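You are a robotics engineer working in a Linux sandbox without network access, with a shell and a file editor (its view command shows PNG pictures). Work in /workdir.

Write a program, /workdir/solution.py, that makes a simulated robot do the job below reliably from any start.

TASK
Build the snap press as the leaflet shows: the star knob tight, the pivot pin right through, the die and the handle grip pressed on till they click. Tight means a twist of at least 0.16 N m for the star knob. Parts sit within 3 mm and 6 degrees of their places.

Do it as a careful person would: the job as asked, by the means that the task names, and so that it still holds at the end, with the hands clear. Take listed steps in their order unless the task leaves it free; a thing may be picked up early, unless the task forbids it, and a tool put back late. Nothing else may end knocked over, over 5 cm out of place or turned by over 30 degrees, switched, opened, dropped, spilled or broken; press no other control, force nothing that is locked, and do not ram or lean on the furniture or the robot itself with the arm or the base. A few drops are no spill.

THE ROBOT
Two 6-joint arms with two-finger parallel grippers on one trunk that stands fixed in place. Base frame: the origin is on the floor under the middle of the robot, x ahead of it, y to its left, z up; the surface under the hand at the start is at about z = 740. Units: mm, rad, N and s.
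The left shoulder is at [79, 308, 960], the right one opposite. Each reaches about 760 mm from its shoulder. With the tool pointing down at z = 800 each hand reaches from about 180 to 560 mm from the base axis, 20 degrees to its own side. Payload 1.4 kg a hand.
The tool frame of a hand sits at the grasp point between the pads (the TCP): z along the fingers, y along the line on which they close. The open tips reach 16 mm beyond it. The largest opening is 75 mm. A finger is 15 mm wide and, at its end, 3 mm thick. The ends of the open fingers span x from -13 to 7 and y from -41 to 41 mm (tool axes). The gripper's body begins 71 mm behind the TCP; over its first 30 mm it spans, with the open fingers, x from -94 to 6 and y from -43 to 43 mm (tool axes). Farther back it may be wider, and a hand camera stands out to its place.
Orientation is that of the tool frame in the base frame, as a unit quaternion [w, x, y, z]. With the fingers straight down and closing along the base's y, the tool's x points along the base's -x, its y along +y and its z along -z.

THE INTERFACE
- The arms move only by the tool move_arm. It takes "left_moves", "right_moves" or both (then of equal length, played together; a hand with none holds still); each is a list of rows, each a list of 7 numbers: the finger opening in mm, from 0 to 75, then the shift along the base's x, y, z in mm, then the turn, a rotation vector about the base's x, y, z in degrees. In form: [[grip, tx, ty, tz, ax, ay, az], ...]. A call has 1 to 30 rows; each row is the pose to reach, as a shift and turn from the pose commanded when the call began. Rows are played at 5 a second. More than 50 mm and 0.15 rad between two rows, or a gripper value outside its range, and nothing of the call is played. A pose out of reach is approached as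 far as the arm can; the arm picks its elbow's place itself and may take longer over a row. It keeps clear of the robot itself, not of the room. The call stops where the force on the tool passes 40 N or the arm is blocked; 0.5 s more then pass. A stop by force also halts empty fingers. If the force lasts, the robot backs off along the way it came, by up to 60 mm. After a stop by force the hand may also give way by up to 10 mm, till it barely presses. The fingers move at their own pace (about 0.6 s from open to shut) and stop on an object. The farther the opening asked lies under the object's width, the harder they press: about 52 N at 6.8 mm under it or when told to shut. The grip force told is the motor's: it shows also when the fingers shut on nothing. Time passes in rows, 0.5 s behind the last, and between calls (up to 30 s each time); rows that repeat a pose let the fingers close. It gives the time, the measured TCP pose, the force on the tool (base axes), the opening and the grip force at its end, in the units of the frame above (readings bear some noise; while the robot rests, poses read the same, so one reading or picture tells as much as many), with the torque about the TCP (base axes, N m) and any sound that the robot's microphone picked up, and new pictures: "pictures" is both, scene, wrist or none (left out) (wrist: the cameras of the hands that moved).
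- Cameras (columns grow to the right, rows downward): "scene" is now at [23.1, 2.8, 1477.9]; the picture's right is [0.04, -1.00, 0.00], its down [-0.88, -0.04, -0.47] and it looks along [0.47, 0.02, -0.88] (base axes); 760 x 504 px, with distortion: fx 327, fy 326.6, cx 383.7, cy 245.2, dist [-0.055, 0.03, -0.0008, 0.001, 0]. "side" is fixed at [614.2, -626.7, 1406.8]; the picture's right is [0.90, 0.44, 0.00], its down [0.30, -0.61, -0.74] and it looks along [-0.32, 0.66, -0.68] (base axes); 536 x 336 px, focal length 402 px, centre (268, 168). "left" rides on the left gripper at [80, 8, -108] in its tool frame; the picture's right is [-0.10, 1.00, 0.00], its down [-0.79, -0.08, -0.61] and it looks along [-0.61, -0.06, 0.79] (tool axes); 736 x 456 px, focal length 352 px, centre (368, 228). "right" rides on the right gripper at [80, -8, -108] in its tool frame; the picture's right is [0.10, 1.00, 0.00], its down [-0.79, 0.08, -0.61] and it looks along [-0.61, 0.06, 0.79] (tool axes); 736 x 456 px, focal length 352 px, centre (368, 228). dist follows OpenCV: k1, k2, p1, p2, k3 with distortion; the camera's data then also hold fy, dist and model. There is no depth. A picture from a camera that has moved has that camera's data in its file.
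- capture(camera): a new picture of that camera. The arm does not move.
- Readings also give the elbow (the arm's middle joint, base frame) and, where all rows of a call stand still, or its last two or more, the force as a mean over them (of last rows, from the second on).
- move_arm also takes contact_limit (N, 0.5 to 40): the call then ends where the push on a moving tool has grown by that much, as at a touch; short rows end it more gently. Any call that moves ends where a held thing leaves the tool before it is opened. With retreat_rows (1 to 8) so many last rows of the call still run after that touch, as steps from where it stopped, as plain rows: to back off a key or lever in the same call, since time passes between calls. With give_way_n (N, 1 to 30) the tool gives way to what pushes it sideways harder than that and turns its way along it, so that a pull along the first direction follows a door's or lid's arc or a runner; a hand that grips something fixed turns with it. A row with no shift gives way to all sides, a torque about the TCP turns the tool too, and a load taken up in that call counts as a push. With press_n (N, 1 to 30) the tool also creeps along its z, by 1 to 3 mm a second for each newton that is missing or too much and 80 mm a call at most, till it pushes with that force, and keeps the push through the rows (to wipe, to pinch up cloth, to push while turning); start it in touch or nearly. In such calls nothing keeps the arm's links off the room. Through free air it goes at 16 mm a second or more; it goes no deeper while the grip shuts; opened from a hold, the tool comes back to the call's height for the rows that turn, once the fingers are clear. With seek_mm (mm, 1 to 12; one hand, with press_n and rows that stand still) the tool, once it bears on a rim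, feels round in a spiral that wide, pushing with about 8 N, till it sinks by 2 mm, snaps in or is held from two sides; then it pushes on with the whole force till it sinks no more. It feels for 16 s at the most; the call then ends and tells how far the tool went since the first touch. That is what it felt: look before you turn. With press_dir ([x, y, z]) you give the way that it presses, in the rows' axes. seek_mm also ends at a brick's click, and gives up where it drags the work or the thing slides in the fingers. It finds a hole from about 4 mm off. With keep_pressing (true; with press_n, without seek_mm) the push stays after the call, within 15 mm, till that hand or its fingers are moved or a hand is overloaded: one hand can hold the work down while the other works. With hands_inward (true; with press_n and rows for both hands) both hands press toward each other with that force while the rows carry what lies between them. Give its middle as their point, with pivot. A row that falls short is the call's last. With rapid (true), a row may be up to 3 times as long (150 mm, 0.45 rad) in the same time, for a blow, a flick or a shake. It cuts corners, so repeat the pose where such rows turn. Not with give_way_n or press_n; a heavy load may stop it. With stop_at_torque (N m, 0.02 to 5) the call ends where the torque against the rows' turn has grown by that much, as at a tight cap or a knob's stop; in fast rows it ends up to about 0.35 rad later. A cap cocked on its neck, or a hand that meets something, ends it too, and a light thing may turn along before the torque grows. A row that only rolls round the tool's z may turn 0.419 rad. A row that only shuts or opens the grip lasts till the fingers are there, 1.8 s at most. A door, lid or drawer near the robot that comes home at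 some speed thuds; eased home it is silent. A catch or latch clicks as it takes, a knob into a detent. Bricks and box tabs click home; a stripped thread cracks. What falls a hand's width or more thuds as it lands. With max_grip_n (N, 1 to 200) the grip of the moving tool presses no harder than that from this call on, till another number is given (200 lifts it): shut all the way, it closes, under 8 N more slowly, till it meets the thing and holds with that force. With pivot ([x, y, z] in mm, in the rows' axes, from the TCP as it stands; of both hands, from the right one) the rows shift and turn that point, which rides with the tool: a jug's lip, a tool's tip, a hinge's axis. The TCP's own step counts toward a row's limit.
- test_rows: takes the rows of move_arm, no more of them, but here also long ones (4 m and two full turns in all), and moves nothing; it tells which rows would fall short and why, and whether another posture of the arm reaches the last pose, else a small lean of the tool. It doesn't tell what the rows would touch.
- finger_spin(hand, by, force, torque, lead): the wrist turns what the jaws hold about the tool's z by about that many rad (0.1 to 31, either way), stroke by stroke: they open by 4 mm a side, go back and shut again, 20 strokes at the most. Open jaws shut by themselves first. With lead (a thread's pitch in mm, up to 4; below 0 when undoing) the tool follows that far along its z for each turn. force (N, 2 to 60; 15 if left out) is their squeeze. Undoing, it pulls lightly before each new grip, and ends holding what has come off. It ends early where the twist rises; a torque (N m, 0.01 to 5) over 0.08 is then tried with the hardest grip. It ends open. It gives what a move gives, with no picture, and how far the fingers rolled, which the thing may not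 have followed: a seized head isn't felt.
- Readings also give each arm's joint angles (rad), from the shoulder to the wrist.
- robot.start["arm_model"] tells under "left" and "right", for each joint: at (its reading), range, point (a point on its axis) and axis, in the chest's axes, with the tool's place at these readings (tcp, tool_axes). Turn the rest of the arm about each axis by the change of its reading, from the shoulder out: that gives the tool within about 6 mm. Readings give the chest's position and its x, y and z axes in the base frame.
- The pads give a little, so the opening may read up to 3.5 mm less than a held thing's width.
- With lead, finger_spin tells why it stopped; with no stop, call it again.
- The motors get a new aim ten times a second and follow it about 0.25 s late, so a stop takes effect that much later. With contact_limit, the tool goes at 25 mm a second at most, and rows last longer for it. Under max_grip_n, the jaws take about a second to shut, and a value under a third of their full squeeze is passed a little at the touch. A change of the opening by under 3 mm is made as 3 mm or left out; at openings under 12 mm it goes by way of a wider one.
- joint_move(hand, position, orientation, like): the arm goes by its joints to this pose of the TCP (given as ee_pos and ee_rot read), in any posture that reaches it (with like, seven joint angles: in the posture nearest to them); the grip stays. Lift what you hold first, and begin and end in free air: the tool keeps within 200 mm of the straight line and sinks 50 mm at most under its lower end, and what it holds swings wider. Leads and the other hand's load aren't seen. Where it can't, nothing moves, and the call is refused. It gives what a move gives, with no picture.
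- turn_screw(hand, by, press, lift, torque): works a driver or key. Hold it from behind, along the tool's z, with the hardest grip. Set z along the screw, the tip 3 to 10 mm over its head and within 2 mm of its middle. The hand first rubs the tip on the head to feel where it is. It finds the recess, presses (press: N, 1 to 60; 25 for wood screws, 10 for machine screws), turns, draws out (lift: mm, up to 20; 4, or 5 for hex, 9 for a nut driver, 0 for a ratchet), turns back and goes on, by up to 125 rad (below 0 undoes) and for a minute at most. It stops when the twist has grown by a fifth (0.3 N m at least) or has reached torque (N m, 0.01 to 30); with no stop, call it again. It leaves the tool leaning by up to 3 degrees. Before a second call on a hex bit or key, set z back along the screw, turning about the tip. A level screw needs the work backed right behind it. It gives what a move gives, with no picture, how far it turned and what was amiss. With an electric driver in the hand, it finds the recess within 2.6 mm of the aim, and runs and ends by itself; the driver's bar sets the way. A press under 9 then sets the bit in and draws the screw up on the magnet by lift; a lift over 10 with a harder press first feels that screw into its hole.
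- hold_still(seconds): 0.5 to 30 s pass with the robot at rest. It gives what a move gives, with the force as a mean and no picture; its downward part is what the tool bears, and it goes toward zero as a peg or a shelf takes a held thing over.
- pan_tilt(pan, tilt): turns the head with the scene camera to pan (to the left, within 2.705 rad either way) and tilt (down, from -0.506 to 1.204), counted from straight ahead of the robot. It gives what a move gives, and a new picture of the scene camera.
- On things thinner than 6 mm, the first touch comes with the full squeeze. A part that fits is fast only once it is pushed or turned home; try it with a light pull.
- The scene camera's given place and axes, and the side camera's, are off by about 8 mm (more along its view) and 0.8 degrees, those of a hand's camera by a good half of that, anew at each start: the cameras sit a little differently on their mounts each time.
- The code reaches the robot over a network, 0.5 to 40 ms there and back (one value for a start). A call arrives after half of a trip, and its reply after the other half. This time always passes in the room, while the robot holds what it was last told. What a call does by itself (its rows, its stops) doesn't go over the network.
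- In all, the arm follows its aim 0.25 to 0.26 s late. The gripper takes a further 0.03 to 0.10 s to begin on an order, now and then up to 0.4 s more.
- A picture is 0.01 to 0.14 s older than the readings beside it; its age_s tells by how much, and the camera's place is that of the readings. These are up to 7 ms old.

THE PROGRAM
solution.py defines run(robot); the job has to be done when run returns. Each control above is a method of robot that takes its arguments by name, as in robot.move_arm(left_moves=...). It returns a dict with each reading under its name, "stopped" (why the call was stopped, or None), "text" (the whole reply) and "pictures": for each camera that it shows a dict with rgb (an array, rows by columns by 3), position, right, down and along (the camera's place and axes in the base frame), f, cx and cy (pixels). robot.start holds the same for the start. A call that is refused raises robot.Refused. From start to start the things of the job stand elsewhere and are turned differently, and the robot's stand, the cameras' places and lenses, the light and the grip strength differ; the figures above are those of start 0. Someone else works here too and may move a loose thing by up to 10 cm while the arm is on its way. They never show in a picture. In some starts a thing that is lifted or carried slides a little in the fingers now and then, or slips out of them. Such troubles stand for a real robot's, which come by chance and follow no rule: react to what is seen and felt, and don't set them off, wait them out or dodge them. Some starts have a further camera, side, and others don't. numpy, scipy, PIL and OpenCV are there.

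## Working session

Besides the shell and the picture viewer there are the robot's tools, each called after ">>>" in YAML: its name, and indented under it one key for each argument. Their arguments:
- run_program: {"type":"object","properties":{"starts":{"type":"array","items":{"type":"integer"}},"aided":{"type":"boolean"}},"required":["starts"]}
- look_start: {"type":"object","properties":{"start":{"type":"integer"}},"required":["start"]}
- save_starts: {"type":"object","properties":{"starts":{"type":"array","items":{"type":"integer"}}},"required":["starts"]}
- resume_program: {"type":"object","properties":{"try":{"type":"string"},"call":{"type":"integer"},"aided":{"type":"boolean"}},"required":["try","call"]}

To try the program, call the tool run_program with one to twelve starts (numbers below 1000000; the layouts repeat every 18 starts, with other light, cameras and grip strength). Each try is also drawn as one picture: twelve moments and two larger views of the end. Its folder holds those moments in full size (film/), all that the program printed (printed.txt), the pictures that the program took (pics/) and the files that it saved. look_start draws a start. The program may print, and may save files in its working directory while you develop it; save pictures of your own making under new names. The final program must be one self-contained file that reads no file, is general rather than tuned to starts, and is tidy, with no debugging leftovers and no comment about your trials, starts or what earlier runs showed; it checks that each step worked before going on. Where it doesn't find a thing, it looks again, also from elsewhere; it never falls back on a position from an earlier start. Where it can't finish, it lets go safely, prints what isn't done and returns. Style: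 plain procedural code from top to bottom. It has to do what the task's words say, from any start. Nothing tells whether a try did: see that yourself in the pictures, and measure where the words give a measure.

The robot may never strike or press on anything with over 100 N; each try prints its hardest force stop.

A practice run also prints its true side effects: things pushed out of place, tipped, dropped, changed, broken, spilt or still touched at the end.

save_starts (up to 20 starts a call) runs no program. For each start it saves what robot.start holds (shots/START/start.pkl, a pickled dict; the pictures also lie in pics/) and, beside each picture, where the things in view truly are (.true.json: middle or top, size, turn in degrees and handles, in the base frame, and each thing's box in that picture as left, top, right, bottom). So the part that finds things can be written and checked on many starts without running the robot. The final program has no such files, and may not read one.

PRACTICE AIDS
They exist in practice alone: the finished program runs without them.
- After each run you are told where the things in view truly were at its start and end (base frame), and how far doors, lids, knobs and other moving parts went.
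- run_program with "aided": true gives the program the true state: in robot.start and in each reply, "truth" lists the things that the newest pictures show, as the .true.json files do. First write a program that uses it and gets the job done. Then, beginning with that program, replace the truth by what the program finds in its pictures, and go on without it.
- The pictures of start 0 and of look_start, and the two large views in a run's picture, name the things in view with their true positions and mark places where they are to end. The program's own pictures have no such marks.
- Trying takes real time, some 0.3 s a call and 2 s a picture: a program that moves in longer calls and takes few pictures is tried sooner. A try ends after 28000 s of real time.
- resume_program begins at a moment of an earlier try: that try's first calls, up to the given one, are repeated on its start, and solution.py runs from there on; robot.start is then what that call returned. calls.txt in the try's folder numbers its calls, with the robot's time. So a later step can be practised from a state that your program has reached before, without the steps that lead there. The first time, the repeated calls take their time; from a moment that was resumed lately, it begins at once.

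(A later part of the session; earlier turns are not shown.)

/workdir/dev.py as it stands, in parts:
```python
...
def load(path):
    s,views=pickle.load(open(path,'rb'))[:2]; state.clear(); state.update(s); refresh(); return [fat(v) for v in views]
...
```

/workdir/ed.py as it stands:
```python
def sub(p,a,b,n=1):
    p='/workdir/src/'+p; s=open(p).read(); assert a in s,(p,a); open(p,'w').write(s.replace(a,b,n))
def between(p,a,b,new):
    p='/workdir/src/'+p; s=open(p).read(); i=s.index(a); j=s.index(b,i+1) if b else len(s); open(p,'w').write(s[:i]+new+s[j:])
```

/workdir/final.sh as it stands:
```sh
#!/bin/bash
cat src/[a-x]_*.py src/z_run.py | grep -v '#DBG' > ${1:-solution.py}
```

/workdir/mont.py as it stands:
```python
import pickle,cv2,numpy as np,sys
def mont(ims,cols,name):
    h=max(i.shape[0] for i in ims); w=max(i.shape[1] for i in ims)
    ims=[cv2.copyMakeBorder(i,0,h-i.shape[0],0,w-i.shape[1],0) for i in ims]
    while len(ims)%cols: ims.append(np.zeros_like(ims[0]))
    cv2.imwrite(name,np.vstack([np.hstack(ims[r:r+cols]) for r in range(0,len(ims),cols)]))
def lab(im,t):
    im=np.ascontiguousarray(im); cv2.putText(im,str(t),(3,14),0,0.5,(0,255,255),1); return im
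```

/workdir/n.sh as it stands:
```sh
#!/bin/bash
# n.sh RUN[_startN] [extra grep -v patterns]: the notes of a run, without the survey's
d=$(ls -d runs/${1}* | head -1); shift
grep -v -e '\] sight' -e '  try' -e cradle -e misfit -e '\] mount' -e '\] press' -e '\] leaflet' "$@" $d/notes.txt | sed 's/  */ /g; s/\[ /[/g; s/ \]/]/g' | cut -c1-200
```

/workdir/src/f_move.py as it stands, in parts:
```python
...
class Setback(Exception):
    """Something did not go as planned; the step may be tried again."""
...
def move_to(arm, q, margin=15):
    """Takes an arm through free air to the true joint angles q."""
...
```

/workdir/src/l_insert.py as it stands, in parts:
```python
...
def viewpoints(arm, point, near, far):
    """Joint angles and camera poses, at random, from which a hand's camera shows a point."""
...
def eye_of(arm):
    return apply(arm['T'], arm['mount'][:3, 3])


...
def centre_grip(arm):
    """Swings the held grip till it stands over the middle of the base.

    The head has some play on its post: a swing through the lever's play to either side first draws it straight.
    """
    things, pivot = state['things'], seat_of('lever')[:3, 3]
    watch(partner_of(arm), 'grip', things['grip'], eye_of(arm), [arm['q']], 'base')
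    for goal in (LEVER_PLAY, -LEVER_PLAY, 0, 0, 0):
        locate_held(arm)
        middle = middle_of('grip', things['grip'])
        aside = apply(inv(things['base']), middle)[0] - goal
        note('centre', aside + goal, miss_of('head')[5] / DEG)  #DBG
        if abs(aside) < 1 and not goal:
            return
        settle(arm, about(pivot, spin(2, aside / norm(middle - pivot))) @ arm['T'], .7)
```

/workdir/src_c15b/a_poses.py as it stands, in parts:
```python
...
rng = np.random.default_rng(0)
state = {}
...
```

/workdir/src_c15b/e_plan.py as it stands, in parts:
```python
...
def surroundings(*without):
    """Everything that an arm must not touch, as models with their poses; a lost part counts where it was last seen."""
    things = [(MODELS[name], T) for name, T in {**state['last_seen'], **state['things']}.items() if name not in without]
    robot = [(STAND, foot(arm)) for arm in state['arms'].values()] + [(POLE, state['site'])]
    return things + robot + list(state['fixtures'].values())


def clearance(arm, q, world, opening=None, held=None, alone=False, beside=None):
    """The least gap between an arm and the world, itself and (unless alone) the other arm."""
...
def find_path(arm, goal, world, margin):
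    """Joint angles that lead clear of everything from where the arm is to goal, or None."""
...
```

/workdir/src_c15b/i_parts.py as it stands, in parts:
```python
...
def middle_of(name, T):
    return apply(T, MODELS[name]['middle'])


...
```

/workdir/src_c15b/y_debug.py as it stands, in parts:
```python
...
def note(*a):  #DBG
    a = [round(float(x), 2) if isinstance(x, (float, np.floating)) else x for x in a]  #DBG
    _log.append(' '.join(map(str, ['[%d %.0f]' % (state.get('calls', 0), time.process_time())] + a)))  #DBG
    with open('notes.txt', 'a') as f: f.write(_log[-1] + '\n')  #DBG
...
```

```bash
cd /workdir && ./n.sh 059 | tail -8; cat dev.py | head -40; grep -c "no place to watch" runs/05[3-7]*/notes.txt | grep -v ':0'
```

```text
[652 2] anchor right 0.67 115 [0.2 -0.2 -0.5 -0.1 0. -0.2]
[652 2] receiver head 0.65 134 [-0.1 0.2 0.1 -0.2 0. -0.3]
[652 2] anchor left 0.0 0 [0. 0. 0. 0. 0. 0.]
[652 2] anchor right 0.64 122 [-0.2 0.7 0.3 -0.2 0. -0.1]
[652 2] measure grip k086@879 0.73 [115, 63] [0.75 0.74] by [0.1 0.3 -0.1 0. -0. -0.] seat [-4. 0.8 -0.9 -0.1 -1.2 -0.] sd [0.71 0.58 0.88]
[652 2] centre -0.22 -0.29
[660 3] watch [-92.47 -102.32 29.54] own [-335.98 238.75 205.88] 1863
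[661 19] SETBACK the right camera finds no place to watch from k087@890
import glob
for f in sorted(glob.glob('/workdir/src/[a-y]_*.py')): exec(compile(open(f).read(),f,'exec'))
from mont import mont,lab
def note(*a): print(*[round(float(x),2) if isinstance(x,(float,np.floating)) else x for x in a])
def fat(v):
    v=dict(v); v['rgb']=cv2.imdecode(v.pop('png'),1); v.setdefault('partner',(75,shift(0,0,3000))); v.setdefault('arms',[v['other']] if 'other' in v else []); return v
def load(path):
    s,views=pickle.load(open(path,'rb'))[:2]; state.clear(); state.update(s); refresh(); return [fat(v) for v in views]
def draw(view,items,k=2,box=None,occ=(),pad=20,spacing=3,flip=None):
    """items: (model, T in camera frame)"""
    im=cv2.resize(view['rgb'][:,:,::-1],None,fx=k,fy=k,interpolation=cv2.INTER_CUBIC); allp=[]
    for i,(m,T) in enumerate(items):
        o=outline(view,m,T,[x for j,x in enumerate(items) if j!=i]+list(occ),spacing)
        for p,inn in zip(o['uv'],o['faint']):
            cv2.circle(im,tuple(np.round(((p+.5)*k-.5)*8).astype(int)),6,(0,255,255) if inn else (255,0,255),-1,cv2.LINE_AA,3)
        if i==0 or box=='all': allp.append(o['uv'])
    if box in('auto','all'):
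        P=np.vstack(allp)
        if len(P)==0: return im[:50,:50]
        a=np.maximum(P.min(0)-pad,0)*k; b=(P.max(0)+pad)*k; im=im[int(a[1]):int(b[1]),int(a[0]):int(b[0])]
    elif box: im=im[int(box[1]*k):int(box[3]*k),int(box[0]*k):int(box[2]*k)]
    if flip if flip is not None else 'hand' in view: im=im[::-1,::-1]
    return np.ascontiguousarray(im)
def sized(im,w,h):
    k=min(h/im.shape[0],w/im.shape[1]); return cv2.resize(im,None,fx=k,fy=k,interpolation=cv2.INTER_AREA if k<1 else cv2.INTER_CUBIC)

import json
LONG={'head':'press head','spring':'return spring','ram':'press ram','lever':'press lever','pin':'pivot pin','die':'lower die','knob':'star knob','grip':'handle grip'}
def truth(start):
    T={}
    for f in glob.glob(f'/workdir/shots/{start%18}/pics/*.true.json'):
        for t in json.load(open(f))['things']: T[t['name']]=t
    o=np.array(T['snap press work board']['centre'])+[50,0,0]; o[2]=749
    return {k:(np.array(T[n]['centre'])-o,T[n]['tilt'],T[n]['yaw']) for k,n in LONG.items()}

def refresh():
    fix_state()
    state['fixtures']={'table':(block(-2000,2000,-2000,2000,-60,TABLE_Z),np.eye(4)),'board':(block(*BOARD,TABLE_Z,0),np.eye(4))}
def load_state(r):
    state.clear(); state.update(pickle.load(open(f'/workdir/states/{r}.pkl','rb'))); refresh()
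```

```bash
cd /workdir && cat > t78.py <<'EOF'
from dev import *
state.update(pickle.load(open(glob.glob('runs/059_start150/k087*')[0],'rb'))[0])
L,R=state['arms'].values()
print(L['q'],R['q'], L['T'][:3,3], R['T'][:3,3], eye_of(L))
q,cams=viewpoints(R,middle_of('pin',state['things']['pin']),140,340)
print(len(q))
w=surroundings()
print('here', clearance(R,R['q'],w,12))
t=time.time()
ok=[find_path(R,q[k],w,15) is not None for k in range(min(12,len(q)))]
print(ok,time.time()-t, (cams[:12,:3,3]-middle_of('pin',state['things']['pin'])).round())
EOF
python t78.py
```

```text
[-0.59  0.41  0.18 -1.37  0.63  0.7 ] [-0.75 -0.2   0.25 -0.25 -0.    0.01] [ 28.69 -64.83 193.08] [-255.59 -601.34  269.66] [-96.17 -97.14 190.26]
195
here [36.56]
[True, True, True, True, True, True, True, False, True, True, True, True] 2.22270131111145 [[  35. -329.   -2.]
 [ -16. -298.  -68.]
 [-117. -237.  -57.]
 [ -28. -301.  -23.]
 [ -75. -237.   55.]
 [ -65. -212.  -78.]
 [-322.  -89.   30.]
 [-211.  -39.  -12.]
 [-248. -211.  -51.]
 [-110. -230.   16.]
 [-316.   19.   39.]
 [ -89. -309.  -12.]]
```

```bash
cd /workdir && cat > e.py <<'EOF'
from ed import *
between('l_insert.py', "    for k in sorted(np.argsort(-sharp)[:60], key=worth)[:-7:-1]:", "    raise Setback('the %s camera finds no place", """    for among in (np.argsort(-sharp)[:60], rng.permutation(len(q))[:40]):
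        for k in sorted(among, key=worth)[:-7:-1]:
            try:
                move_to(arm, q[k])
                note('watch', cameras[k, :3, 3] - point, 'own', eye is not None and eye - point, len(q))  #DBG
                return
            except Setback:
                continue
""")
EOF
python e.py && ./build.sh && python -c "import solution" && sed -n '/^def watch/,/^def anchored/p' src/l_insert.py | tail -16
```

```text
    def worth(k):
        anchor = shown(k, landmark, state['things'][landmark])
        return shown(k, name, T) * norm(cameras[k, :3, 3] - point) * sharp[k] ** .5 * ramp(anchor, -20, 120)
    ready_fingers(arm, 12)
    for among in (np.argsort(-sharp)[:60], rng.permutation(len(q))[:40]):
        for k in sorted(among, key=worth)[:-7:-1]:
            try:
                move_to(arm, q[k])
                note('watch', cameras[k, :3, 3] - point, 'own', eye is not None and eye - point, len(q))  #DBG
                return
            except Setback:
                continue
    raise Setback('the %s camera finds no place to watch from' % arm['hand'])


def anchored(picture, model, T):
```

>>> run_program:
  starts: [155,156,157,158,159]

```text
start 155: the program ran to its end; ended at 1180 s after 770 calls; force stops 0; side effects: none; picture: runs/060_start155/film.png
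truly, at the start (base frame, mm): press head middle [311.0, -405.0, 783.0], turned -151.0 degrees; return spring middle [234.0, 113.0, 755.0], turned -118.0 degrees; press ram middle [375.0, 315.0, 794.0], turned -110.0 degrees; press lever middle [380.0, -237.0, 769.0], turned 78.0 degrees; pivot pin middle [300.0, -280.0, 767.0], turned -90.0 degrees; lower die middle [286.0, 298.0, 761.0], turned 47.0 degrees; star knob middle [286.0, -163.0, 760.0], turned 50.0 degrees; handle grip middle [385.0, 220.0, 766.0], turned 177.0 degrees; snap press work board middle [385.0, 0.0, 759.0], turned -90.0 degrees; snap press base middle [435.0, 2.0, 814.0], turned -90.0 degrees; snap press leaflet middle [695.0, 90.0, 873.0], turned -78.0 degrees
truly, at the end (base frame, mm): press head middle [435.0, -11.0, 877.0], turned -90.0 degrees; return spring middle [434.0, 40.0, 873.0], turned -2.0 degrees; press ram middle [435.0, 40.0, 849.0], turned 78.0 degrees; press lever middle [436.0, 54.0, 906.0], turned 86.0 degrees; pivot pin middle [431.0, 2.0, 906.0], turned -89.0 degrees; lower die middle [435.0, 40.0, 779.0], turned 179.0 degrees; star knob middle [435.0, -60.0, 876.0], turned 176.0 degrees; handle grip middle [437.0, 126.0, 904.0], turned 178.0 degrees; coiled strap middle [311.0, 581.0, 749.0], turned 90.0 degrees; folded orange pouch middle [410.0, 565.0, 749.0], turned -96.0 degrees; pink mailer right inner wall middle [360.0, 706.0, 741.0], turned to 0.0 degrees (shut 90.0, open 0.0); folded green pouch middle [510.0, 600.0, 749.0], turned -86.0 degrees; pink mailer right wall top middle [360.0, 740.0, 741.0], turned to 0.0 degrees (shut 90.0, open 0.0); pink mailer right front ear middle [274.0, 783.0, 741.0], turned to -0.0 degrees (shut 90.0, open 0.0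); pink mailer right outer wall middle [360.0, 773.0, 741.0], turned to -0.0 degrees (shut 90.0, open 0.0)
truly, parts that move: pink mailer right inner wall turns from 90 (shut) to 0 (open) degrees: 0 at the start, 0 to 0 on the way, 0 at the end; pink mailer right wall top turns from 90 (shut) to 0 (open) degrees: 0 at the start, 0 to 0 on the way, 0 at the end; pink mailer right front ear turns from 90 (shut) to 0 (open) degrees: -0 at the start, -0 to -0 on the way, -0 at the end; pink mailer right outer wall turns from 90 (shut) to 0 (open) degrees: -0 at the start, -0 to -0 on the way, -0 at the end
Setback: no free way for the right arm
The press is built.

start 156: the program ran to its end; ended at 1530 s after 1061 calls; force stops 0; side effects: none; picture: runs/060_start156/film.png
truly, at the start (base frame, mm): press head middle [321.0, -6.0, 792.0], turned 24.0 degrees; return spring middle [351.0, 276.0, 759.0], turned -105.0 degrees; press ram middle [586.0, 182.0, 751.0], turned -2.0 degrees; press lever middle [430.0, -187.0, 769.0], turned 83.0 degrees; pivot pin middle [350.0, -230.0, 767.0], turned -90.0 degrees; lower die middle [340.0, 373.0, 761.0], turned -36.0 degrees; star knob middle [299.0, -93.0, 760.0], turned 38.0 degrees; handle grip middle [435.0, 270.0, 766.0], turned 177.0 degrees; snap press base middle [485.0, 53.0, 814.0], turned -90.0 degrees; snap press work board middle [435.0, 50.0, 759.0], turned -90.0 degrees
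truly, at the end (base frame, mm): press head middle [486.0, 39.0, 877.0], turned -91.0 degrees; return spring middle [487.0, 91.0, 873.0], turned 126.0 degrees; press ram middle [487.0, 89.0, 849.0], turned -53.0 degrees; press lever middle [487.0, 106.0, 906.0], turned 89.0 degrees; pivot pin middle [482.0, 53.0, 906.0], turned -86.0 degrees; lower die middle [486.0, 90.0, 779.0], turned 116.0 degrees; star knob middle [486.0, -10.0, 876.0], turned 98.0 degrees; handle grip middle [488.0, 177.0, 904.0], turned 19.0 degrees; coiled strap middle [360.0, 631.0, 749.0], turned 90.0 degrees; folded orange pouch middle [460.0, 615.0, 749.0], turned -96.0 degrees
truly, parts that move: pink mailer right inner wall turns from 90 (shut) to 0 (open) degrees: 0 at the start, 0 to 0 on the way, 0 at the end; pink mailer right wall top turns from 90 (shut) to 0 (open) degrees: 0 at the start, 0 to 0 on the way, 0 at the end; pink mailer right front ear turns from 90 (shut) to 0 (open) degrees: -0 at the start, -0 to -0 on the way, -0 at the end; pink mailer right outer wall turns from 90 (shut) to 0 (open) degrees: -0 at the start, -0 to -0 on the way, -0 at the end
Setback: no hand gets at the ram
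Setback: the grip has slipped from the fingers
The press is built.

start 157: the program ran to its end; ended at 1408 s after 1046 calls; force stops 0; side effects: none; picture: runs/060_start157/film.png
truly, at the start (base frame, mm): press head middle [640.0, 26.0, 759.0], turned -91.0 degrees; return spring middle [286.0, 184.0, 755.0], turned 117.0 degrees; press ram middle [547.0, 196.0, 794.0], turned -94.0 degrees; press lever middle [430.0, -187.0, 769.0], turned 76.0 degrees; pivot pin middle [350.0, -230.0, 767.0], turned -90.0 degrees; lower die middle [308.0, 308.0, 761.0], turned -174.0 degrees; star knob middle [337.0, -110.0, 760.0], turned 71.0 degrees; handle grip middle [435.0, 270.0, 766.0], turned 177.0 degrees; snap press work board middle [435.0, 50.0, 759.0], turned -90.0 degrees; snap press base middle [485.0, 53.0, 814.0], turned -90.0 degrees
truly, at the end (base frame, mm): press head middle [485.0, 38.0, 877.0], turned -90.0 degrees; return spring middle [484.0, 89.0, 873.0], turned -112.0 degrees; press ram middle [485.0, 89.0, 849.0], turned -171.0 degrees; press lever middle [486.0, 103.0, 906.0], turned 88.0 degrees; pivot pin middle [481.0, 51.0, 906.0], turned -86.0 degrees; lower die middle [485.0, 89.0, 779.0], turned -167.0 degrees; star knob middle [484.0, -11.0, 876.0], turned 89.0 degrees; handle grip middle [487.0, 175.0, 904.0], turned 179.0 degrees; coiled strap middle [360.0, 631.0, 749.0], turned 90.0 degrees; folded orange pouch middle [460.0, 615.0, 749.0], turned -96.0 degrees
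truly, parts that move: pink mailer right inner wall turns from 90 (shut) to 0 (open) degrees: 0 at the start, 0 to 0 on the way, 0 at the end; pink mailer right wall top turns from 90 (shut) to 0 (open) degrees: 0 at the start, 0 to 0 on the way, 0 at the end; pink mailer right outer wall turns from 90 (shut) to 0 (open) degrees: -0 at the start, -0 to -0 on the way, -0 at the end
The press is built.

start 158: the program ran to its end; ended at 1184 s after 815 calls; force stops 0; side effects: none; picture: runs/060_start158/film.png
truly, at the start (base frame, mm): press head middle [446.0, -198.0, 792.0], turned 103.0 degrees; return spring middle [514.0, 152.0, 759.0], turned -79.0 degrees; press ram middle [337.0, 385.0, 785.0], turned -48.0 degrees; press lever middle [380.0, -237.0, 769.0], turned 74.0 degrees; pivot pin middle [300.0, -280.0, 767.0], turned -90.0 degrees; lower die middle [239.0, 241.0, 752.0], turned -34.0 degrees; star knob middle [355.0, -129.0, 760.0], turned -61.0 degrees; handle grip middle [385.0, 220.0, 766.0], turned 177.0 degrees; coiled strap middle [311.0, 581.0, 749.0], turned 90.0 degrees; folded orange pouch middle [410.0, 565.0, 749.0], turned -96.0 degrees; snap press base middle [435.0, 2.0, 814.0], turned -90.0 degrees; snap press work board middle [385.0, 0.0, 759.0], turned -90.0 degrees; folded green pouch middle [510.0, 600.0, 749.0], turned -86.0 degrees; pink mailer right inner wall middle [360.0, 706.0, 741.0], turned to 0.0 degrees (shut 90.0, open 0.0); pink mailer right wall top middle [360.0, 740.0, 741.0], turned to 0.0 degrees (shut 90.0, open 0.0); pink mailer right outer wall middle [360.0, 773.0, 741.0], turned to -0.0 degrees (shut 90.0, open 0.0)
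truly, at the end (base frame, mm): press head middle [435.0, -11.0, 877.0], turned -90.0 degrees; return spring middle [435.0, 40.0, 873.0], turned 155.0 degrees; press ram middle [435.0, 40.0, 849.0], turned -86.0 degrees; press lever middle [436.0, 54.0, 906.0], turned 88.0 degrees; pivot pin middle [431.0, 2.0, 906.0], turned -86.0 degrees; lower die middle [435.0, 40.0, 779.0], turned 39.0 degrees; star knob middle [435.0, -60.0, 876.0], turned -2.0 degrees; handle grip middle [437.0, 126.0, 904.0], turned 179.0 degrees; coiled strap middle [311.0, 581.0, 749.0], turned 90.0 degrees; folded orange pouch middle [410.0, 565.0, 749.0], turned -96.0 degrees; pink mailer right inner wall middle [360.0, 706.0, 741.0], turned to 0.0 degrees (shut 90.0, open 0.0); folded green pouch middle [510.0, 600.0, 749.0], turned -86.0 degrees; pink mailer right wall top middle [360.0, 740.0, 741.0], turned to 0.0 degrees (shut 90.0, open 0.0); pink mailer right front ear middle [274.0, 783.0, 741.0], turned to -0.0 degrees (shut 90.0, open 0.0); pink mailer right outer wall middle [360.0, 773.0, 741.0], turned to -0.0 degrees (shut 90.0, open 0.0)
truly, parts that move: pink mailer right inner wall turns from 90 (shut) to 0 (open) degrees: 0 at the start, 0 to 0 on the way, 0 at the end; pink mailer right wall top turns from 90 (shut) to 0 (open) degrees: 0 at the start, 0 to 0 on the way, 0 at the end; pink mailer right outer wall turns from 90 (shut) to 0 (open) degrees: -0 at the start, -0 to -0 on the way, -0 at the end; pink mailer right front ear turns from 90 (shut) to 0 (open) degrees: -0 at the start, -0 to -0 on the way, -0 at the end; pink mailer right back ear turns from 90 (shut) to 0 (open) degrees: 0 at the start, 0 to 0 on the way, 0 at the end
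The press is built.

start 159: the program ran to its end; ended at 1474 s after 1089 calls; force stops 0; side effects: none; picture: runs/060_start159/film.png
truly, at the start (base frame, mm): press head middle [422.0, -14.0, 792.0], turned -66.0 degrees; return spring middle [761.0, 322.0, 750.0], turned -3.0 degrees; press ram middle [370.0, 193.0, 785.0], turned -31.0 degrees; press lever middle [530.0, -187.0, 769.0], turned 82.0 degrees; pivot pin middle [450.0, -230.0, 767.0], turned -90.0 degrees; lower die middle [370.0, 347.0, 752.0], turned 62.0 degrees; star knob middle [473.0, -179.0, 760.0], turned -134.0 degrees; handle grip middle [535.0, 270.0, 766.0], turned 177.0 degrees; coiled strap middle [461.0, 631.0, 749.0], turned 90.0 degrees; folded orange pouch middle [560.0, 615.0, 749.0], turned -96.0 degrees; snap press work board middle [535.0, 50.0, 759.0], turned -90.0 degrees; snap press base middle [585.0, 52.0, 814.0], turned -90.0 degrees
truly, at the end (base frame, mm): press head middle [585.0, 39.0, 877.0], turned -90.0 degrees; return spring middle [585.0, 89.0, 873.0], turned -31.0 degrees; press ram middle [585.0, 90.0, 849.0], turned -19.0 degrees; press lever middle [586.0, 104.0, 906.0], turned 89.0 degrees; pivot pin middle [580.0, 51.0, 906.0], turned -17.0 degrees; lower die middle [585.0, 90.0, 779.0], turned 126.0 degrees; star knob middle [585.0, -10.0, 876.0], turned -102.0 degrees; handle grip middle [586.0, 176.0, 904.0], turned 179.0 degrees; coiled strap middle [461.0, 631.0, 749.0], turned 90.0 degrees; folded orange pouch middle [560.0, 615.0, 749.0], turned -96.0 degrees
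truly, parts that move: pink mailer right inner wall turns from 90 (shut) to 0 (open) degrees: 0 at the start, 0 to 0 on the way, 0 at the end; pink mailer right wall top turns from 90 (shut) to 0 (open) degrees: 0 at the start, 0 to 0 on the way, 0 at the end
Setback: the lever does not go in
The press is built.
```

```bash
cd /workdir && cp -r src src_c15c; for s in 155 156 157 158 159; do echo == $s; ./n.sh 060_start$s | grep -e centre -e 'DONE grip' -e SETBACK -e 'again' -e 'put down' -e bears -e 'firm' | grep -v firm | tail -14; ./n.sh 060_start$s | grep firm | tail -1;  done
```

```text
== 155
[489 118] SETBACK no free way for the right arm k068@650
[554 123] centre 3.43 -0.33
[559 123] centre 7.66 -0.33
[564 124] centre -9.25 0.5
[567 124] centre 0.73 0.5
[570 125] DONE grip k081@758 [1. -0.6 -1.5 0.7 -0.5 0.] True
[289 67] firm 106.59 0.5 [1.5 -0.1 1.9 -0.8 0.1 2.4]
== 156
[501 86] SETBACK no hand gets at the ram k040@606
[515 89] bears left [1.5 -1.1 -1.5 -0. -0. 0.] [-3.7 0.82 3.3]
[518 89] put down ram [-121.03 193.33 7.84] 1.0 0
[558 93] again ram k044@672 0.51 [-121.64 147.18 11.19]
[730 124] SETBACK the grip has slipped from the fingers k074@902
[738 126] again grip k076@916 1.03 [-49.1 220.24 17.19]
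[801 134] centre 0.73 -0.99
[804 135] centre 7.73 -1.0
[809 135] centre -8.15 0.18
[813 135] centre -0.07 0.12
[816 136] DONE grip k089@1021 [-2.4 2.4 -0. -1.5 -0.5 0.] True
[449 69] firm 101.32 0.93 [0.9 0.3 3.4 -1.2 -0. 2.]
== 157
[110 51] put down head [-164.5 82.02 19.] 0.98 0
[776 134] centre 1.85 -1.41
[778 134] centre 7.45 -1.41
[783 134] centre -9.2 -1.41
[788 135] centre 0.96 -1.41
[791 135] DONE grip k104@1033 [-1.7 2.5 -2.3 -1.4 -0.9 0.] True
[479 79] firm 76.59 0.53 [1.1 1.4 -0.7 -0.6 -0.1 4.]
== 158
[595 132] centre 3.45 -1.35
[598 132] centre 7.81 -0.95
[603 132] centre -8.92 0.6
[608 133] centre 0.96 0.6
[611 133] DONE grip k081@803 [2.8 -1. -2.3 1. 0.9 -0.] True
[324 77] firm 13.22 0.52 [-1.8 -0.6 -1.4 0. 0.3 3.9]
== 159
[368 86] again spring k032@464 0.79 [134.71 247.6 1.03]
[617 125] SETBACK the lever does not go in k079@814
[796 151] centre 4.3 -1.67
[801 151] centre 8.05 -1.67
[806 151] centre -8.99 -1.67
[811 151] centre 0.98 -1.67
[814 152] DONE grip k110@1076 [2.7 -2.6 -1.4 1.4 0.8 0.] True
[329 78] firm 82.06 0.65 [3.6 0.9 2.4 -1.1 -0.8 1.6]
```

View /workdir/runs/060_start156/film.png

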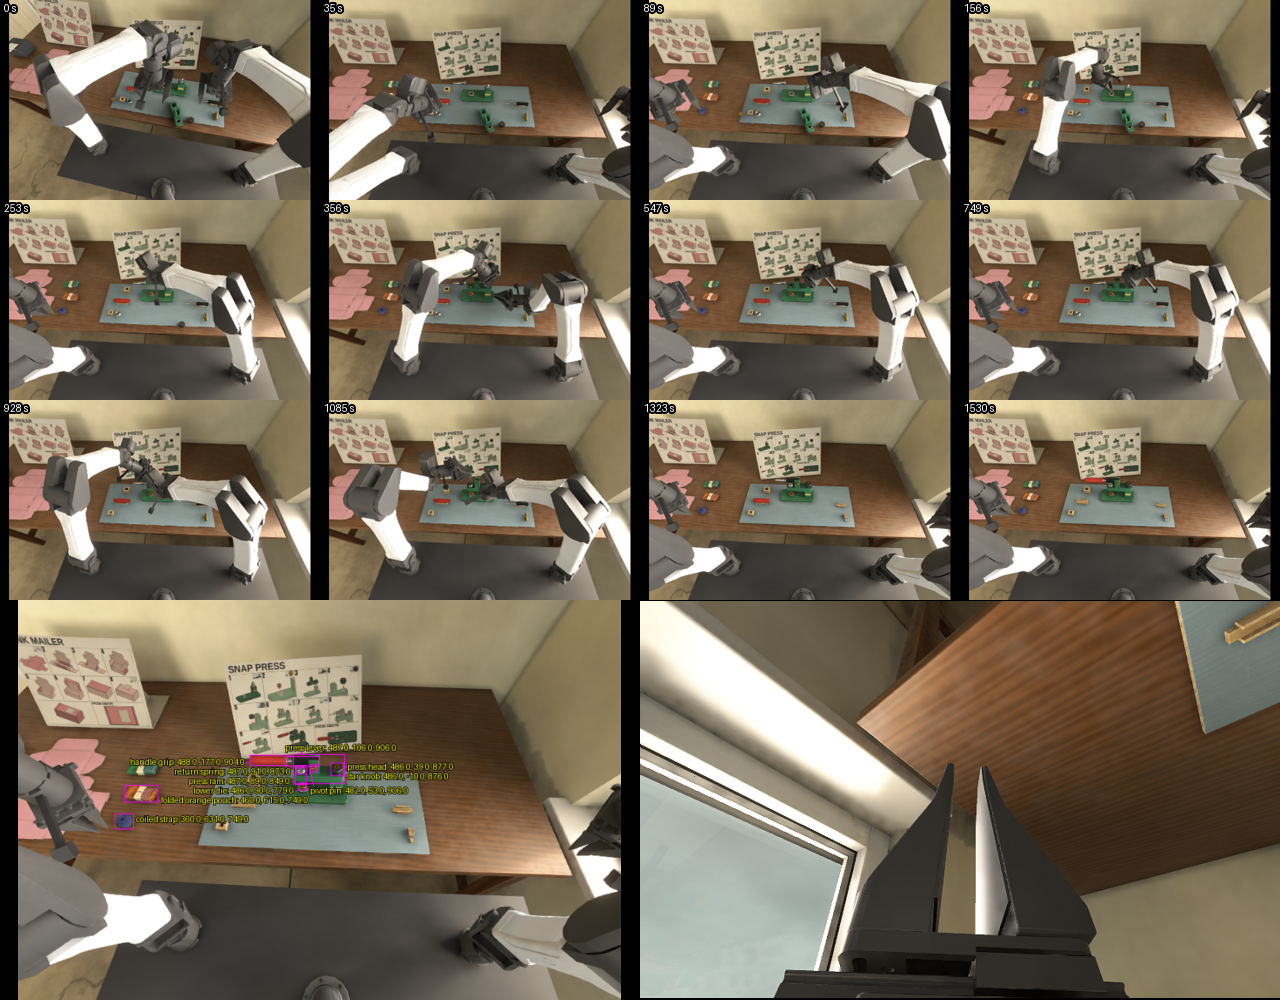

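```bash
cd /workdir && cat > e.py <<'EOF'
from ed import *
sub('l_insert.py', "if abs(aside) < 1 and not goal:", "if abs(aside) < .6 and not goal:")
sub('l_insert.py', "@ arm['T'], .7)", "@ arm['T'], .5)")
EOF
python e.py && cp -r src src_c15d && ./final.sh && cp solution.py final_c15d.py && python lint.py solution.py && python -c "import solution" && grep -n -i -E "open\(|pickle|note\(|keep\(|DBG|truth|trial|start [0-9]|run [0-9]|import " solution.py; grep -n '#' solution.py | grep -v -- '-----' ; grep -n 'print(' solution.py
```

```text
unused top ['SCALE', 'SLACK', 'run']
undefined top x
undefined top y
undefined top z
undefined top a
undefined top name
undefined top r
unused local distrust {'sure'}
2656 lines; longest 125 over 130: 0 over 120: 24
triple blanks 0
8:import functools
9:import math
11:import cv2
12:import numpy as np
13:from scipy.sparse.csgraph import dijkstra
14:from scipy.spatial import ConvexHull
15:from scipy.spatial.transform import Rotation
235:ACROSS = ry(90) @ rz(90)      # takes x, y, z to y, z, x
236:LENGTHWISE = rx(-90)          # takes z to y
302:# A finger in sections: z, front and back x, and outer and inner y beyond the pad's face.
318:# Each part goes on along its own -z.
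336:# Where the weight of each part acts, and its mass in kg.
341:# A part's main paint, whether it is round about its z, how it can rest, and where its cradle holds it.
353:SQUAT = ('die', 'knob', 'spring')      # parts whose outline changes little when they tip over
354:POINTED = ('die', 'ram', 'pin')        # parts that are not to be stood on their lower end
424:    # One ray just inside each edge tells if it is hidden, one just outside what lies behind it.
550:STRETCHED = -1.      # with a straighter elbow, the joints' friction reads as a great force
555:# What is calibrated for each arm, and how far off each figure may be at first.
1377:            # Black and white squares in place of what is not ground leave the median as it is.
1672:# Faces to hold a part by: a frame whose y is the line of closing, the width there, and the x and z ranges.
1684:# For each part, in the order of fitting: what takes it, its place there, how far it goes in from the first touch,
1685:# how far short of its place the fingers are to let go of it, how far short and aside it may then seem, and their push in N.
1696:HOLDERS = {name: [PARTS[name]['cradle']] for name in ('ram', 'pin')}      # cradles that a part may be put into
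2082:GUIDED = ('ram', 'pin')      # parts that their bore keeps in line
2083:SPRINGINESS = .4      # the push in N for each mm that the tool is ordered beyond what it touches
2085:PLAY = {'head': (.5, .5, 1.5), 'lever': (2, 1, 2.5)}      # degrees by which these can turn in their seats
2086:LEVER_PLAY = 8      # mm by which the grip's middle can go to either side before the head goes with it
948:        print('Setback:', setback)
1304:            print(setback)
2655:    print('Not done: ' + ', '.join(dict.fromkeys(to_do)) if to_do else 'The press is built.')
```

>>> run_program:
  starts: [160,161,162,163,164]

```text
start 160: the program ran to its end; ended at 1426 s after 996 calls; force stops 0; side effects: none; picture: runs/061_start160/film.png
truly, at the start (base frame, mm): press head middle [549.0, -161.0, 792.0], turned -56.0 degrees; return spring middle [361.0, -27.0, 759.0], turned -147.0 degrees; press ram middle [325.0, 419.0, 751.0], turned 45.0 degrees; press lever middle [430.0, -187.0, 769.0], turned 73.0 degrees; pivot pin middle [350.0, -230.0, 767.0], turned -90.0 degrees; lower die middle [380.0, 285.0, 760.0], turned -155.0 degrees; star knob middle [363.0, -178.0, 760.0], turned 97.0 degrees; handle grip middle [435.0, 270.0, 766.0], turned 177.0 degrees; snap press work board middle [435.0, 50.0, 759.0], turned -90.0 degrees; snap press base middle [485.0, 52.0, 814.0], turned -90.0 degrees
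truly, at the end (base frame, mm): press head middle [485.0, 39.0, 877.0], turned -89.0 degrees; return spring middle [485.0, 90.0, 873.0], turned -107.0 degrees; press ram middle [485.0, 90.0, 849.0], turned -136.0 degrees; press lever middle [485.0, 104.0, 906.0], turned 89.0 degrees; pivot pin middle [481.0, 51.0, 906.0], turned -85.0 degrees; lower die middle [486.0, 90.0, 779.0], turned -179.0 degrees; star knob middle [486.0, -10.0, 876.0], turned 98.0 degrees; handle grip middle [485.0, 176.0, 904.0], turned 179.0 degrees; coiled strap middle [361.0, 631.0, 749.0], turned 90.0 degrees; folded orange pouch middle [460.0, 615.0, 749.0], turned -96.0 degrees
truly, parts that move: pink mailer right inner wall turns from 90 (shut) to 0 (open) degrees: 0 at the start, 0 to 0 on the way, 0 at the end; pink mailer right wall top turns from 90 (shut) to 0 (open) degrees: 0 at the start, 0 to 0 on the way, 0 at the end; pink mailer right outer wall turns from 90 (shut) to 0 (open) degrees: -0 at the start, -0 to -0 on the way, -0 at the end; pink mailer right front ear turns from 90 (shut) to 0 (open) degrees: -0 at the start, -0 to -0 on the way, -0 at the end
Setback: the die has slipped from the fingers
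Setback: the left arm was stopped: stopped in row 1 (left hand): the held thing left the tool; the commanded pose is now the measured one
The press is built.

start 161: the program ran to its end; ended at 1147 s after 783 calls; force stops 0; side effects: none; picture: runs/061_start161/film.png
truly, at the start (base frame, mm): press head middle [561.0, -170.0, 792.0], turned -71.0 degrees; return spring middle [555.0, 249.0, 759.0], turned 98.0 degrees; press ram middle [270.0, 253.0, 785.0], turned -15.0 degrees; press lever middle [430.0, -137.0, 769.0], turned 71.0 degrees; pivot pin middle [350.0, -180.0, 767.0], turned -90.0 degrees; lower die middle [277.0, 386.0, 752.0], turned -20.0 degrees; star knob middle [274.0, -145.0, 751.0], turned -99.0 degrees; handle grip middle [435.0, 320.0, 766.0], turned 178.0 degrees; snap press work board middle [435.0, 100.0, 759.0], turned -90.0 degrees; snap press base middle [485.0, 103.0, 814.0], turned -90.0 degrees
truly, at the end (base frame, mm): press head middle [485.0, 89.0, 877.0], turned -90.0 degrees; return spring middle [484.0, 140.0, 874.0], turned -18.0 degrees; press ram middle [484.0, 140.0, 849.0], turned -16.0 degrees; press lever middle [484.0, 155.0, 906.0], turned 91.0 degrees; pivot pin middle [480.0, 103.0, 907.0], turned -87.0 degrees; lower die middle [485.0, 140.0, 779.0], turned 92.0 degrees; star knob middle [485.0, 40.0, 876.0], turned -80.0 degrees; handle grip middle [485.0, 227.0, 905.0], turned 179.0 degrees; coiled strap middle [360.0, 681.0, 749.0], turned 90.0 degrees; folded orange pouch middle [460.0, 665.0, 749.0], turned -96.0 degrees
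truly, parts that move: pink mailer right inner wall turns from 90 (shut) to 0 (open) degrees: 0 at the start, 0 to 0 on the way, 0 at the end; pink mailer right wall top turns from 90 (shut) to 0 (open) degrees: 0 at the start, 0 to 0 on the way, 0 at the end
The press is built.

start 162: the program ran to its end; ended at 1302 s after 941 calls; force stops 0; side effects: none; picture: runs/061_start162/film.png
truly, at the start (base frame, mm): press head middle [593.0, 30.0, 759.0], turned -91.0 degrees; return spring middle [246.0, 8.0, 759.0], turned 43.0 degrees; press ram middle [453.0, 107.0, 794.0], turned 150.0 degrees; press lever middle [380.0, -287.0, 769.0], turned 76.0 degrees; pivot pin middle [300.0, -330.0, 767.0], turned -90.0 degrees; lower die middle [318.0, 301.0, 752.0], turned -86.0 degrees; star knob middle [232.0, -187.0, 756.0], turned -174.0 degrees; handle grip middle [385.0, 170.0, 766.0], turned 177.0 degrees; snap press base middle [435.0, -48.0, 814.0], turned -90.0 degrees; snap press work board middle [385.0, -50.0, 759.0], turned -90.0 degrees; snap press leaflet middle [711.0, -109.0, 873.0], turned -101.0 degrees
truly, at the end (base frame, mm): press head middle [435.0, -61.0, 877.0], turned -90.0 degrees; return spring middle [435.0, -10.0, 873.0], turned 80.0 degrees; press ram middle [435.0, -10.0, 849.0], turned 68.0 degrees; press lever middle [435.0, 5.0, 906.0], turned 90.0 degrees; pivot pin middle [431.0, -48.0, 906.0], turned -86.0 degrees; lower die middle [435.0, -10.0, 779.0], turned -119.0 degrees; star knob middle [435.0, -110.0, 876.0], turned 98.0 degrees; handle grip middle [436.0, 76.0, 904.0], turned 179.0 degrees; coiled strap middle [311.0, 531.0, 749.0], turned 90.0 degrees; folded orange pouch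 middle [410.0, 515.0, 749.0], turned -96.0 degrees; pink mailer right inner wall middle [360.0, 656.0, 741.0], turned to 0.0 degrees (shut 90.0, open 0.0); pink mailer right wall top middle [360.0, 690.0, 741.0], turned to 0.0 degrees (shut 90.0, open 0.0); pink mailer right front ear middle [274.0, 733.0, 741.0], turned to -0.0 degrees (shut 90.0, open 0.0); folded green pouch middle [510.0, 550.0, 749.0], turned -86.0 degrees; pink mailer right outer wall middle [360.0, 723.0, 741.0], turned to -0.0 degrees (shut 90.0, open 0.0)
truly, parts that move: pink mailer right front ear turns from 90 (shut) to 0 (open) degrees: -0 at the start, -0 to -0 on the way, -0 at the end; pink mailer right inner wall turns from 90 (shut) to 0 (open) degrees: 0 at the start, 0 to 0 on the way, 0 at the end; pink mailer right wall top turns from 90 (shut) to 0 (open) degrees: 0 at the start, 0 to 0 on the way, 0 at the end; pink mailer right outer wall turns from 90 (shut) to 0 (open) degrees: -0 at the start, -0 to -0 on the way, -0 at the end; pink mailer right back ear turns from 90 (shut) to 0 (open) degrees: 0 at the start, 0 to 0 on the way, 0 at the end
Setback: something is in the way of the left hand
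Setback: no free way for the left arm
The press is built.

start 163: the program ran to its end; ended at 1453 s after 980 calls; force stops 0; side effects: none; picture: runs/061_start163/film.png
truly, at the start (base frame, mm): press head middle [505.0, -245.0, 792.0], turned 60.0 degrees; return spring middle [231.0, 110.0, 754.0], turned 146.0 degrees; press ram middle [219.0, 14.0, 785.0], turned -63.0 degrees; press lever middle [380.0, -237.0, 769.0], turned 72.0 degrees; pivot pin middle [300.0, -280.0, 767.0], turned -90.0 degrees; lower die middle [337.0, 272.0, 761.0], turned 30.0 degrees; star knob middle [226.0, -129.0, 751.0], turned 75.0 degrees; handle grip middle [385.0, 220.0, 766.0], turned 177.0 degrees; snap press work board middle [385.0, 0.0, 759.0], turned -90.0 degrees; snap press base middle [435.0, 3.0, 814.0], turned -90.0 degrees
truly, at the end (base frame, mm): press head middle [434.0, -11.0, 877.0], turned -90.0 degrees; return spring middle [434.0, 40.0, 874.0], turned -102.0 degrees; press ram middle [434.0, 40.0, 849.0], turned -19.0 degrees; press lever middle [435.0, 54.0, 906.0], turned 89.0 degrees; pivot pin middle [430.0, 2.0, 907.0], turned -88.0 degrees; lower die middle [435.0, 40.0, 779.0], turned -109.0 degrees; star knob middle [434.0, -60.0, 876.0], turned -170.0 degrees; handle grip middle [435.0, 126.0, 905.0], turned 178.0 degrees; coiled strap middle [310.0, 581.0, 749.0], turned 90.0 degrees; folded orange pouch middle [410.0, 565.0, 749.0], turned -96.0 degrees; pink mailer right inner wall middle [360.0, 707.0, 741.0], turned to 0.0 degrees (shut 90.0, open 0.0); folded green pouch middle [510.0, 600.0, 749.0], turned -86.0 degrees; pink mailer right wall top middle [360.0, 740.0, 741.0], turned to 0.0 degrees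 (shut 90.0, open 0.0); pink mailer right front ear middle [274.0, 783.0, 741.0], turned to -0.0 degrees (shut 90.0, open 0.0); pink mailer right outer wall middle [360.0, 774.0, 741.0], turned to -0.0 degrees (shut 90.0, open 0.0)
truly, parts that move: pink mailer right inner wall turns from 90 (shut) to 0 (open) degrees: 0 at the start, 0 to 0 on the way, 0 at the end; pink mailer right wall top turns from 90 (shut) to 0 (open) degrees: 0 at the start, 0 to 0 on the way, 0 at the end; pink mailer right front ear turns from 90 (shut) to 0 (open) degrees: -0 at the start, -0 to -0 on the way, -0 at the end; pink mailer right outer wall turns from 90 (shut) to 0 (open) degrees: -0 at the start, -0 to -0 on the way, -0 at the end
Setback: something is in the way of the left hand
Setback: something is in the way of the left hand
The press is built.

start 164: the program ran to its end; ended at 1326 s after 870 calls; force stops 0; side effects: none; picture: runs/061_start164/film.png
truly, at the start (base frame, mm): press head middle [603.0, -182.0, 787.0], turned -103.0 degrees; return spring middle [288.0, 480.0, 750.0], turned 97.0 degrees; press ram middle [568.0, 52.0, 794.0], turned 127.0 degrees; press lever middle [430.0, -137.0, 769.0], turned 73.0 degrees; pivot pin middle [350.0, -180.0, 767.0], turned -90.0 degrees; lower die middle [364.0, 450.0, 752.0], turned -76.0 degrees; star knob middle [406.0, 8.0, 760.0], turned -75.0 degrees; handle grip middle [435.0, 320.0, 766.0], turned 177.0 degrees; snap press work board middle [435.0, 100.0, 759.0], turned -90.0 degrees; snap press base middle [485.0, 103.0, 814.0], turned -90.0 degrees
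truly, at the end (base frame, mm): press head middle [485.0, 89.0, 877.0], turned -90.0 degrees; return spring middle [485.0, 140.0, 874.0], turned -62.0 degrees; press ram middle [485.0, 140.0, 849.0], turned 150.0 degrees; press lever middle [485.0, 154.0, 906.0], turned 89.0 degrees; pivot pin middle [480.0, 102.0, 907.0], turned -86.0 degrees; lower die middle [485.0, 140.0, 779.0], turned -51.0 degrees; star knob middle [485.0, 40.0, 876.0], turned -79.0 degrees; handle grip middle [485.0, 226.0, 905.0], turned 177.0 degrees; coiled strap middle [360.0, 681.0, 749.0], turned 90.0 degrees; folded orange pouch middle [460.0, 665.0, 749.0], turned -96.0 degrees
truly, parts that move: pink mailer right inner wall turns from 90 (shut) to 0 (open) degrees: 0 at the start, 0 to 0 on the way, 0 at the end; pink mailer right outer wall turns from 90 (shut) to 0 (open) degrees: -0 at the start, -0 to -0 on the way, -0 at the end; pink mailer right front ear turns from 90 (shut) to 0 (open) degrees: -0 at the start, -0 to -0 on the way, -0 at the end; pink mailer right wall top turns from 90 (shut) to 0 (open) degrees: 0 at the start, 0 to 0 on the way, 0 at the end
Setback: the ram has slipped from the fingers
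Setback: the fingers missed the grip
The press is built.
```

```bash
cd /workdir && cmp solution.py final_c15d.py && ls runs/061_start160 && sed -n '400,404p' runs/061_start160/calls.txt | cut -c1-300; grep -i -c -e click -e snap runs/061_start16*/calls.txt
```

```text
calls.txt
film
film.png
pics
printed.txt
solution.py
400 606.2 s move_arm
401 607.9 s move_arm
402 610.4 s move_arm
403 611.1 s move_arm
404 612.2 s move_arm
runs/061_start160/calls.txt:0
runs/061_start161/calls.txt:0
runs/061_start162/calls.txt:0
runs/061_start163/calls.txt:0
runs/061_start164/calls.txt:0
```

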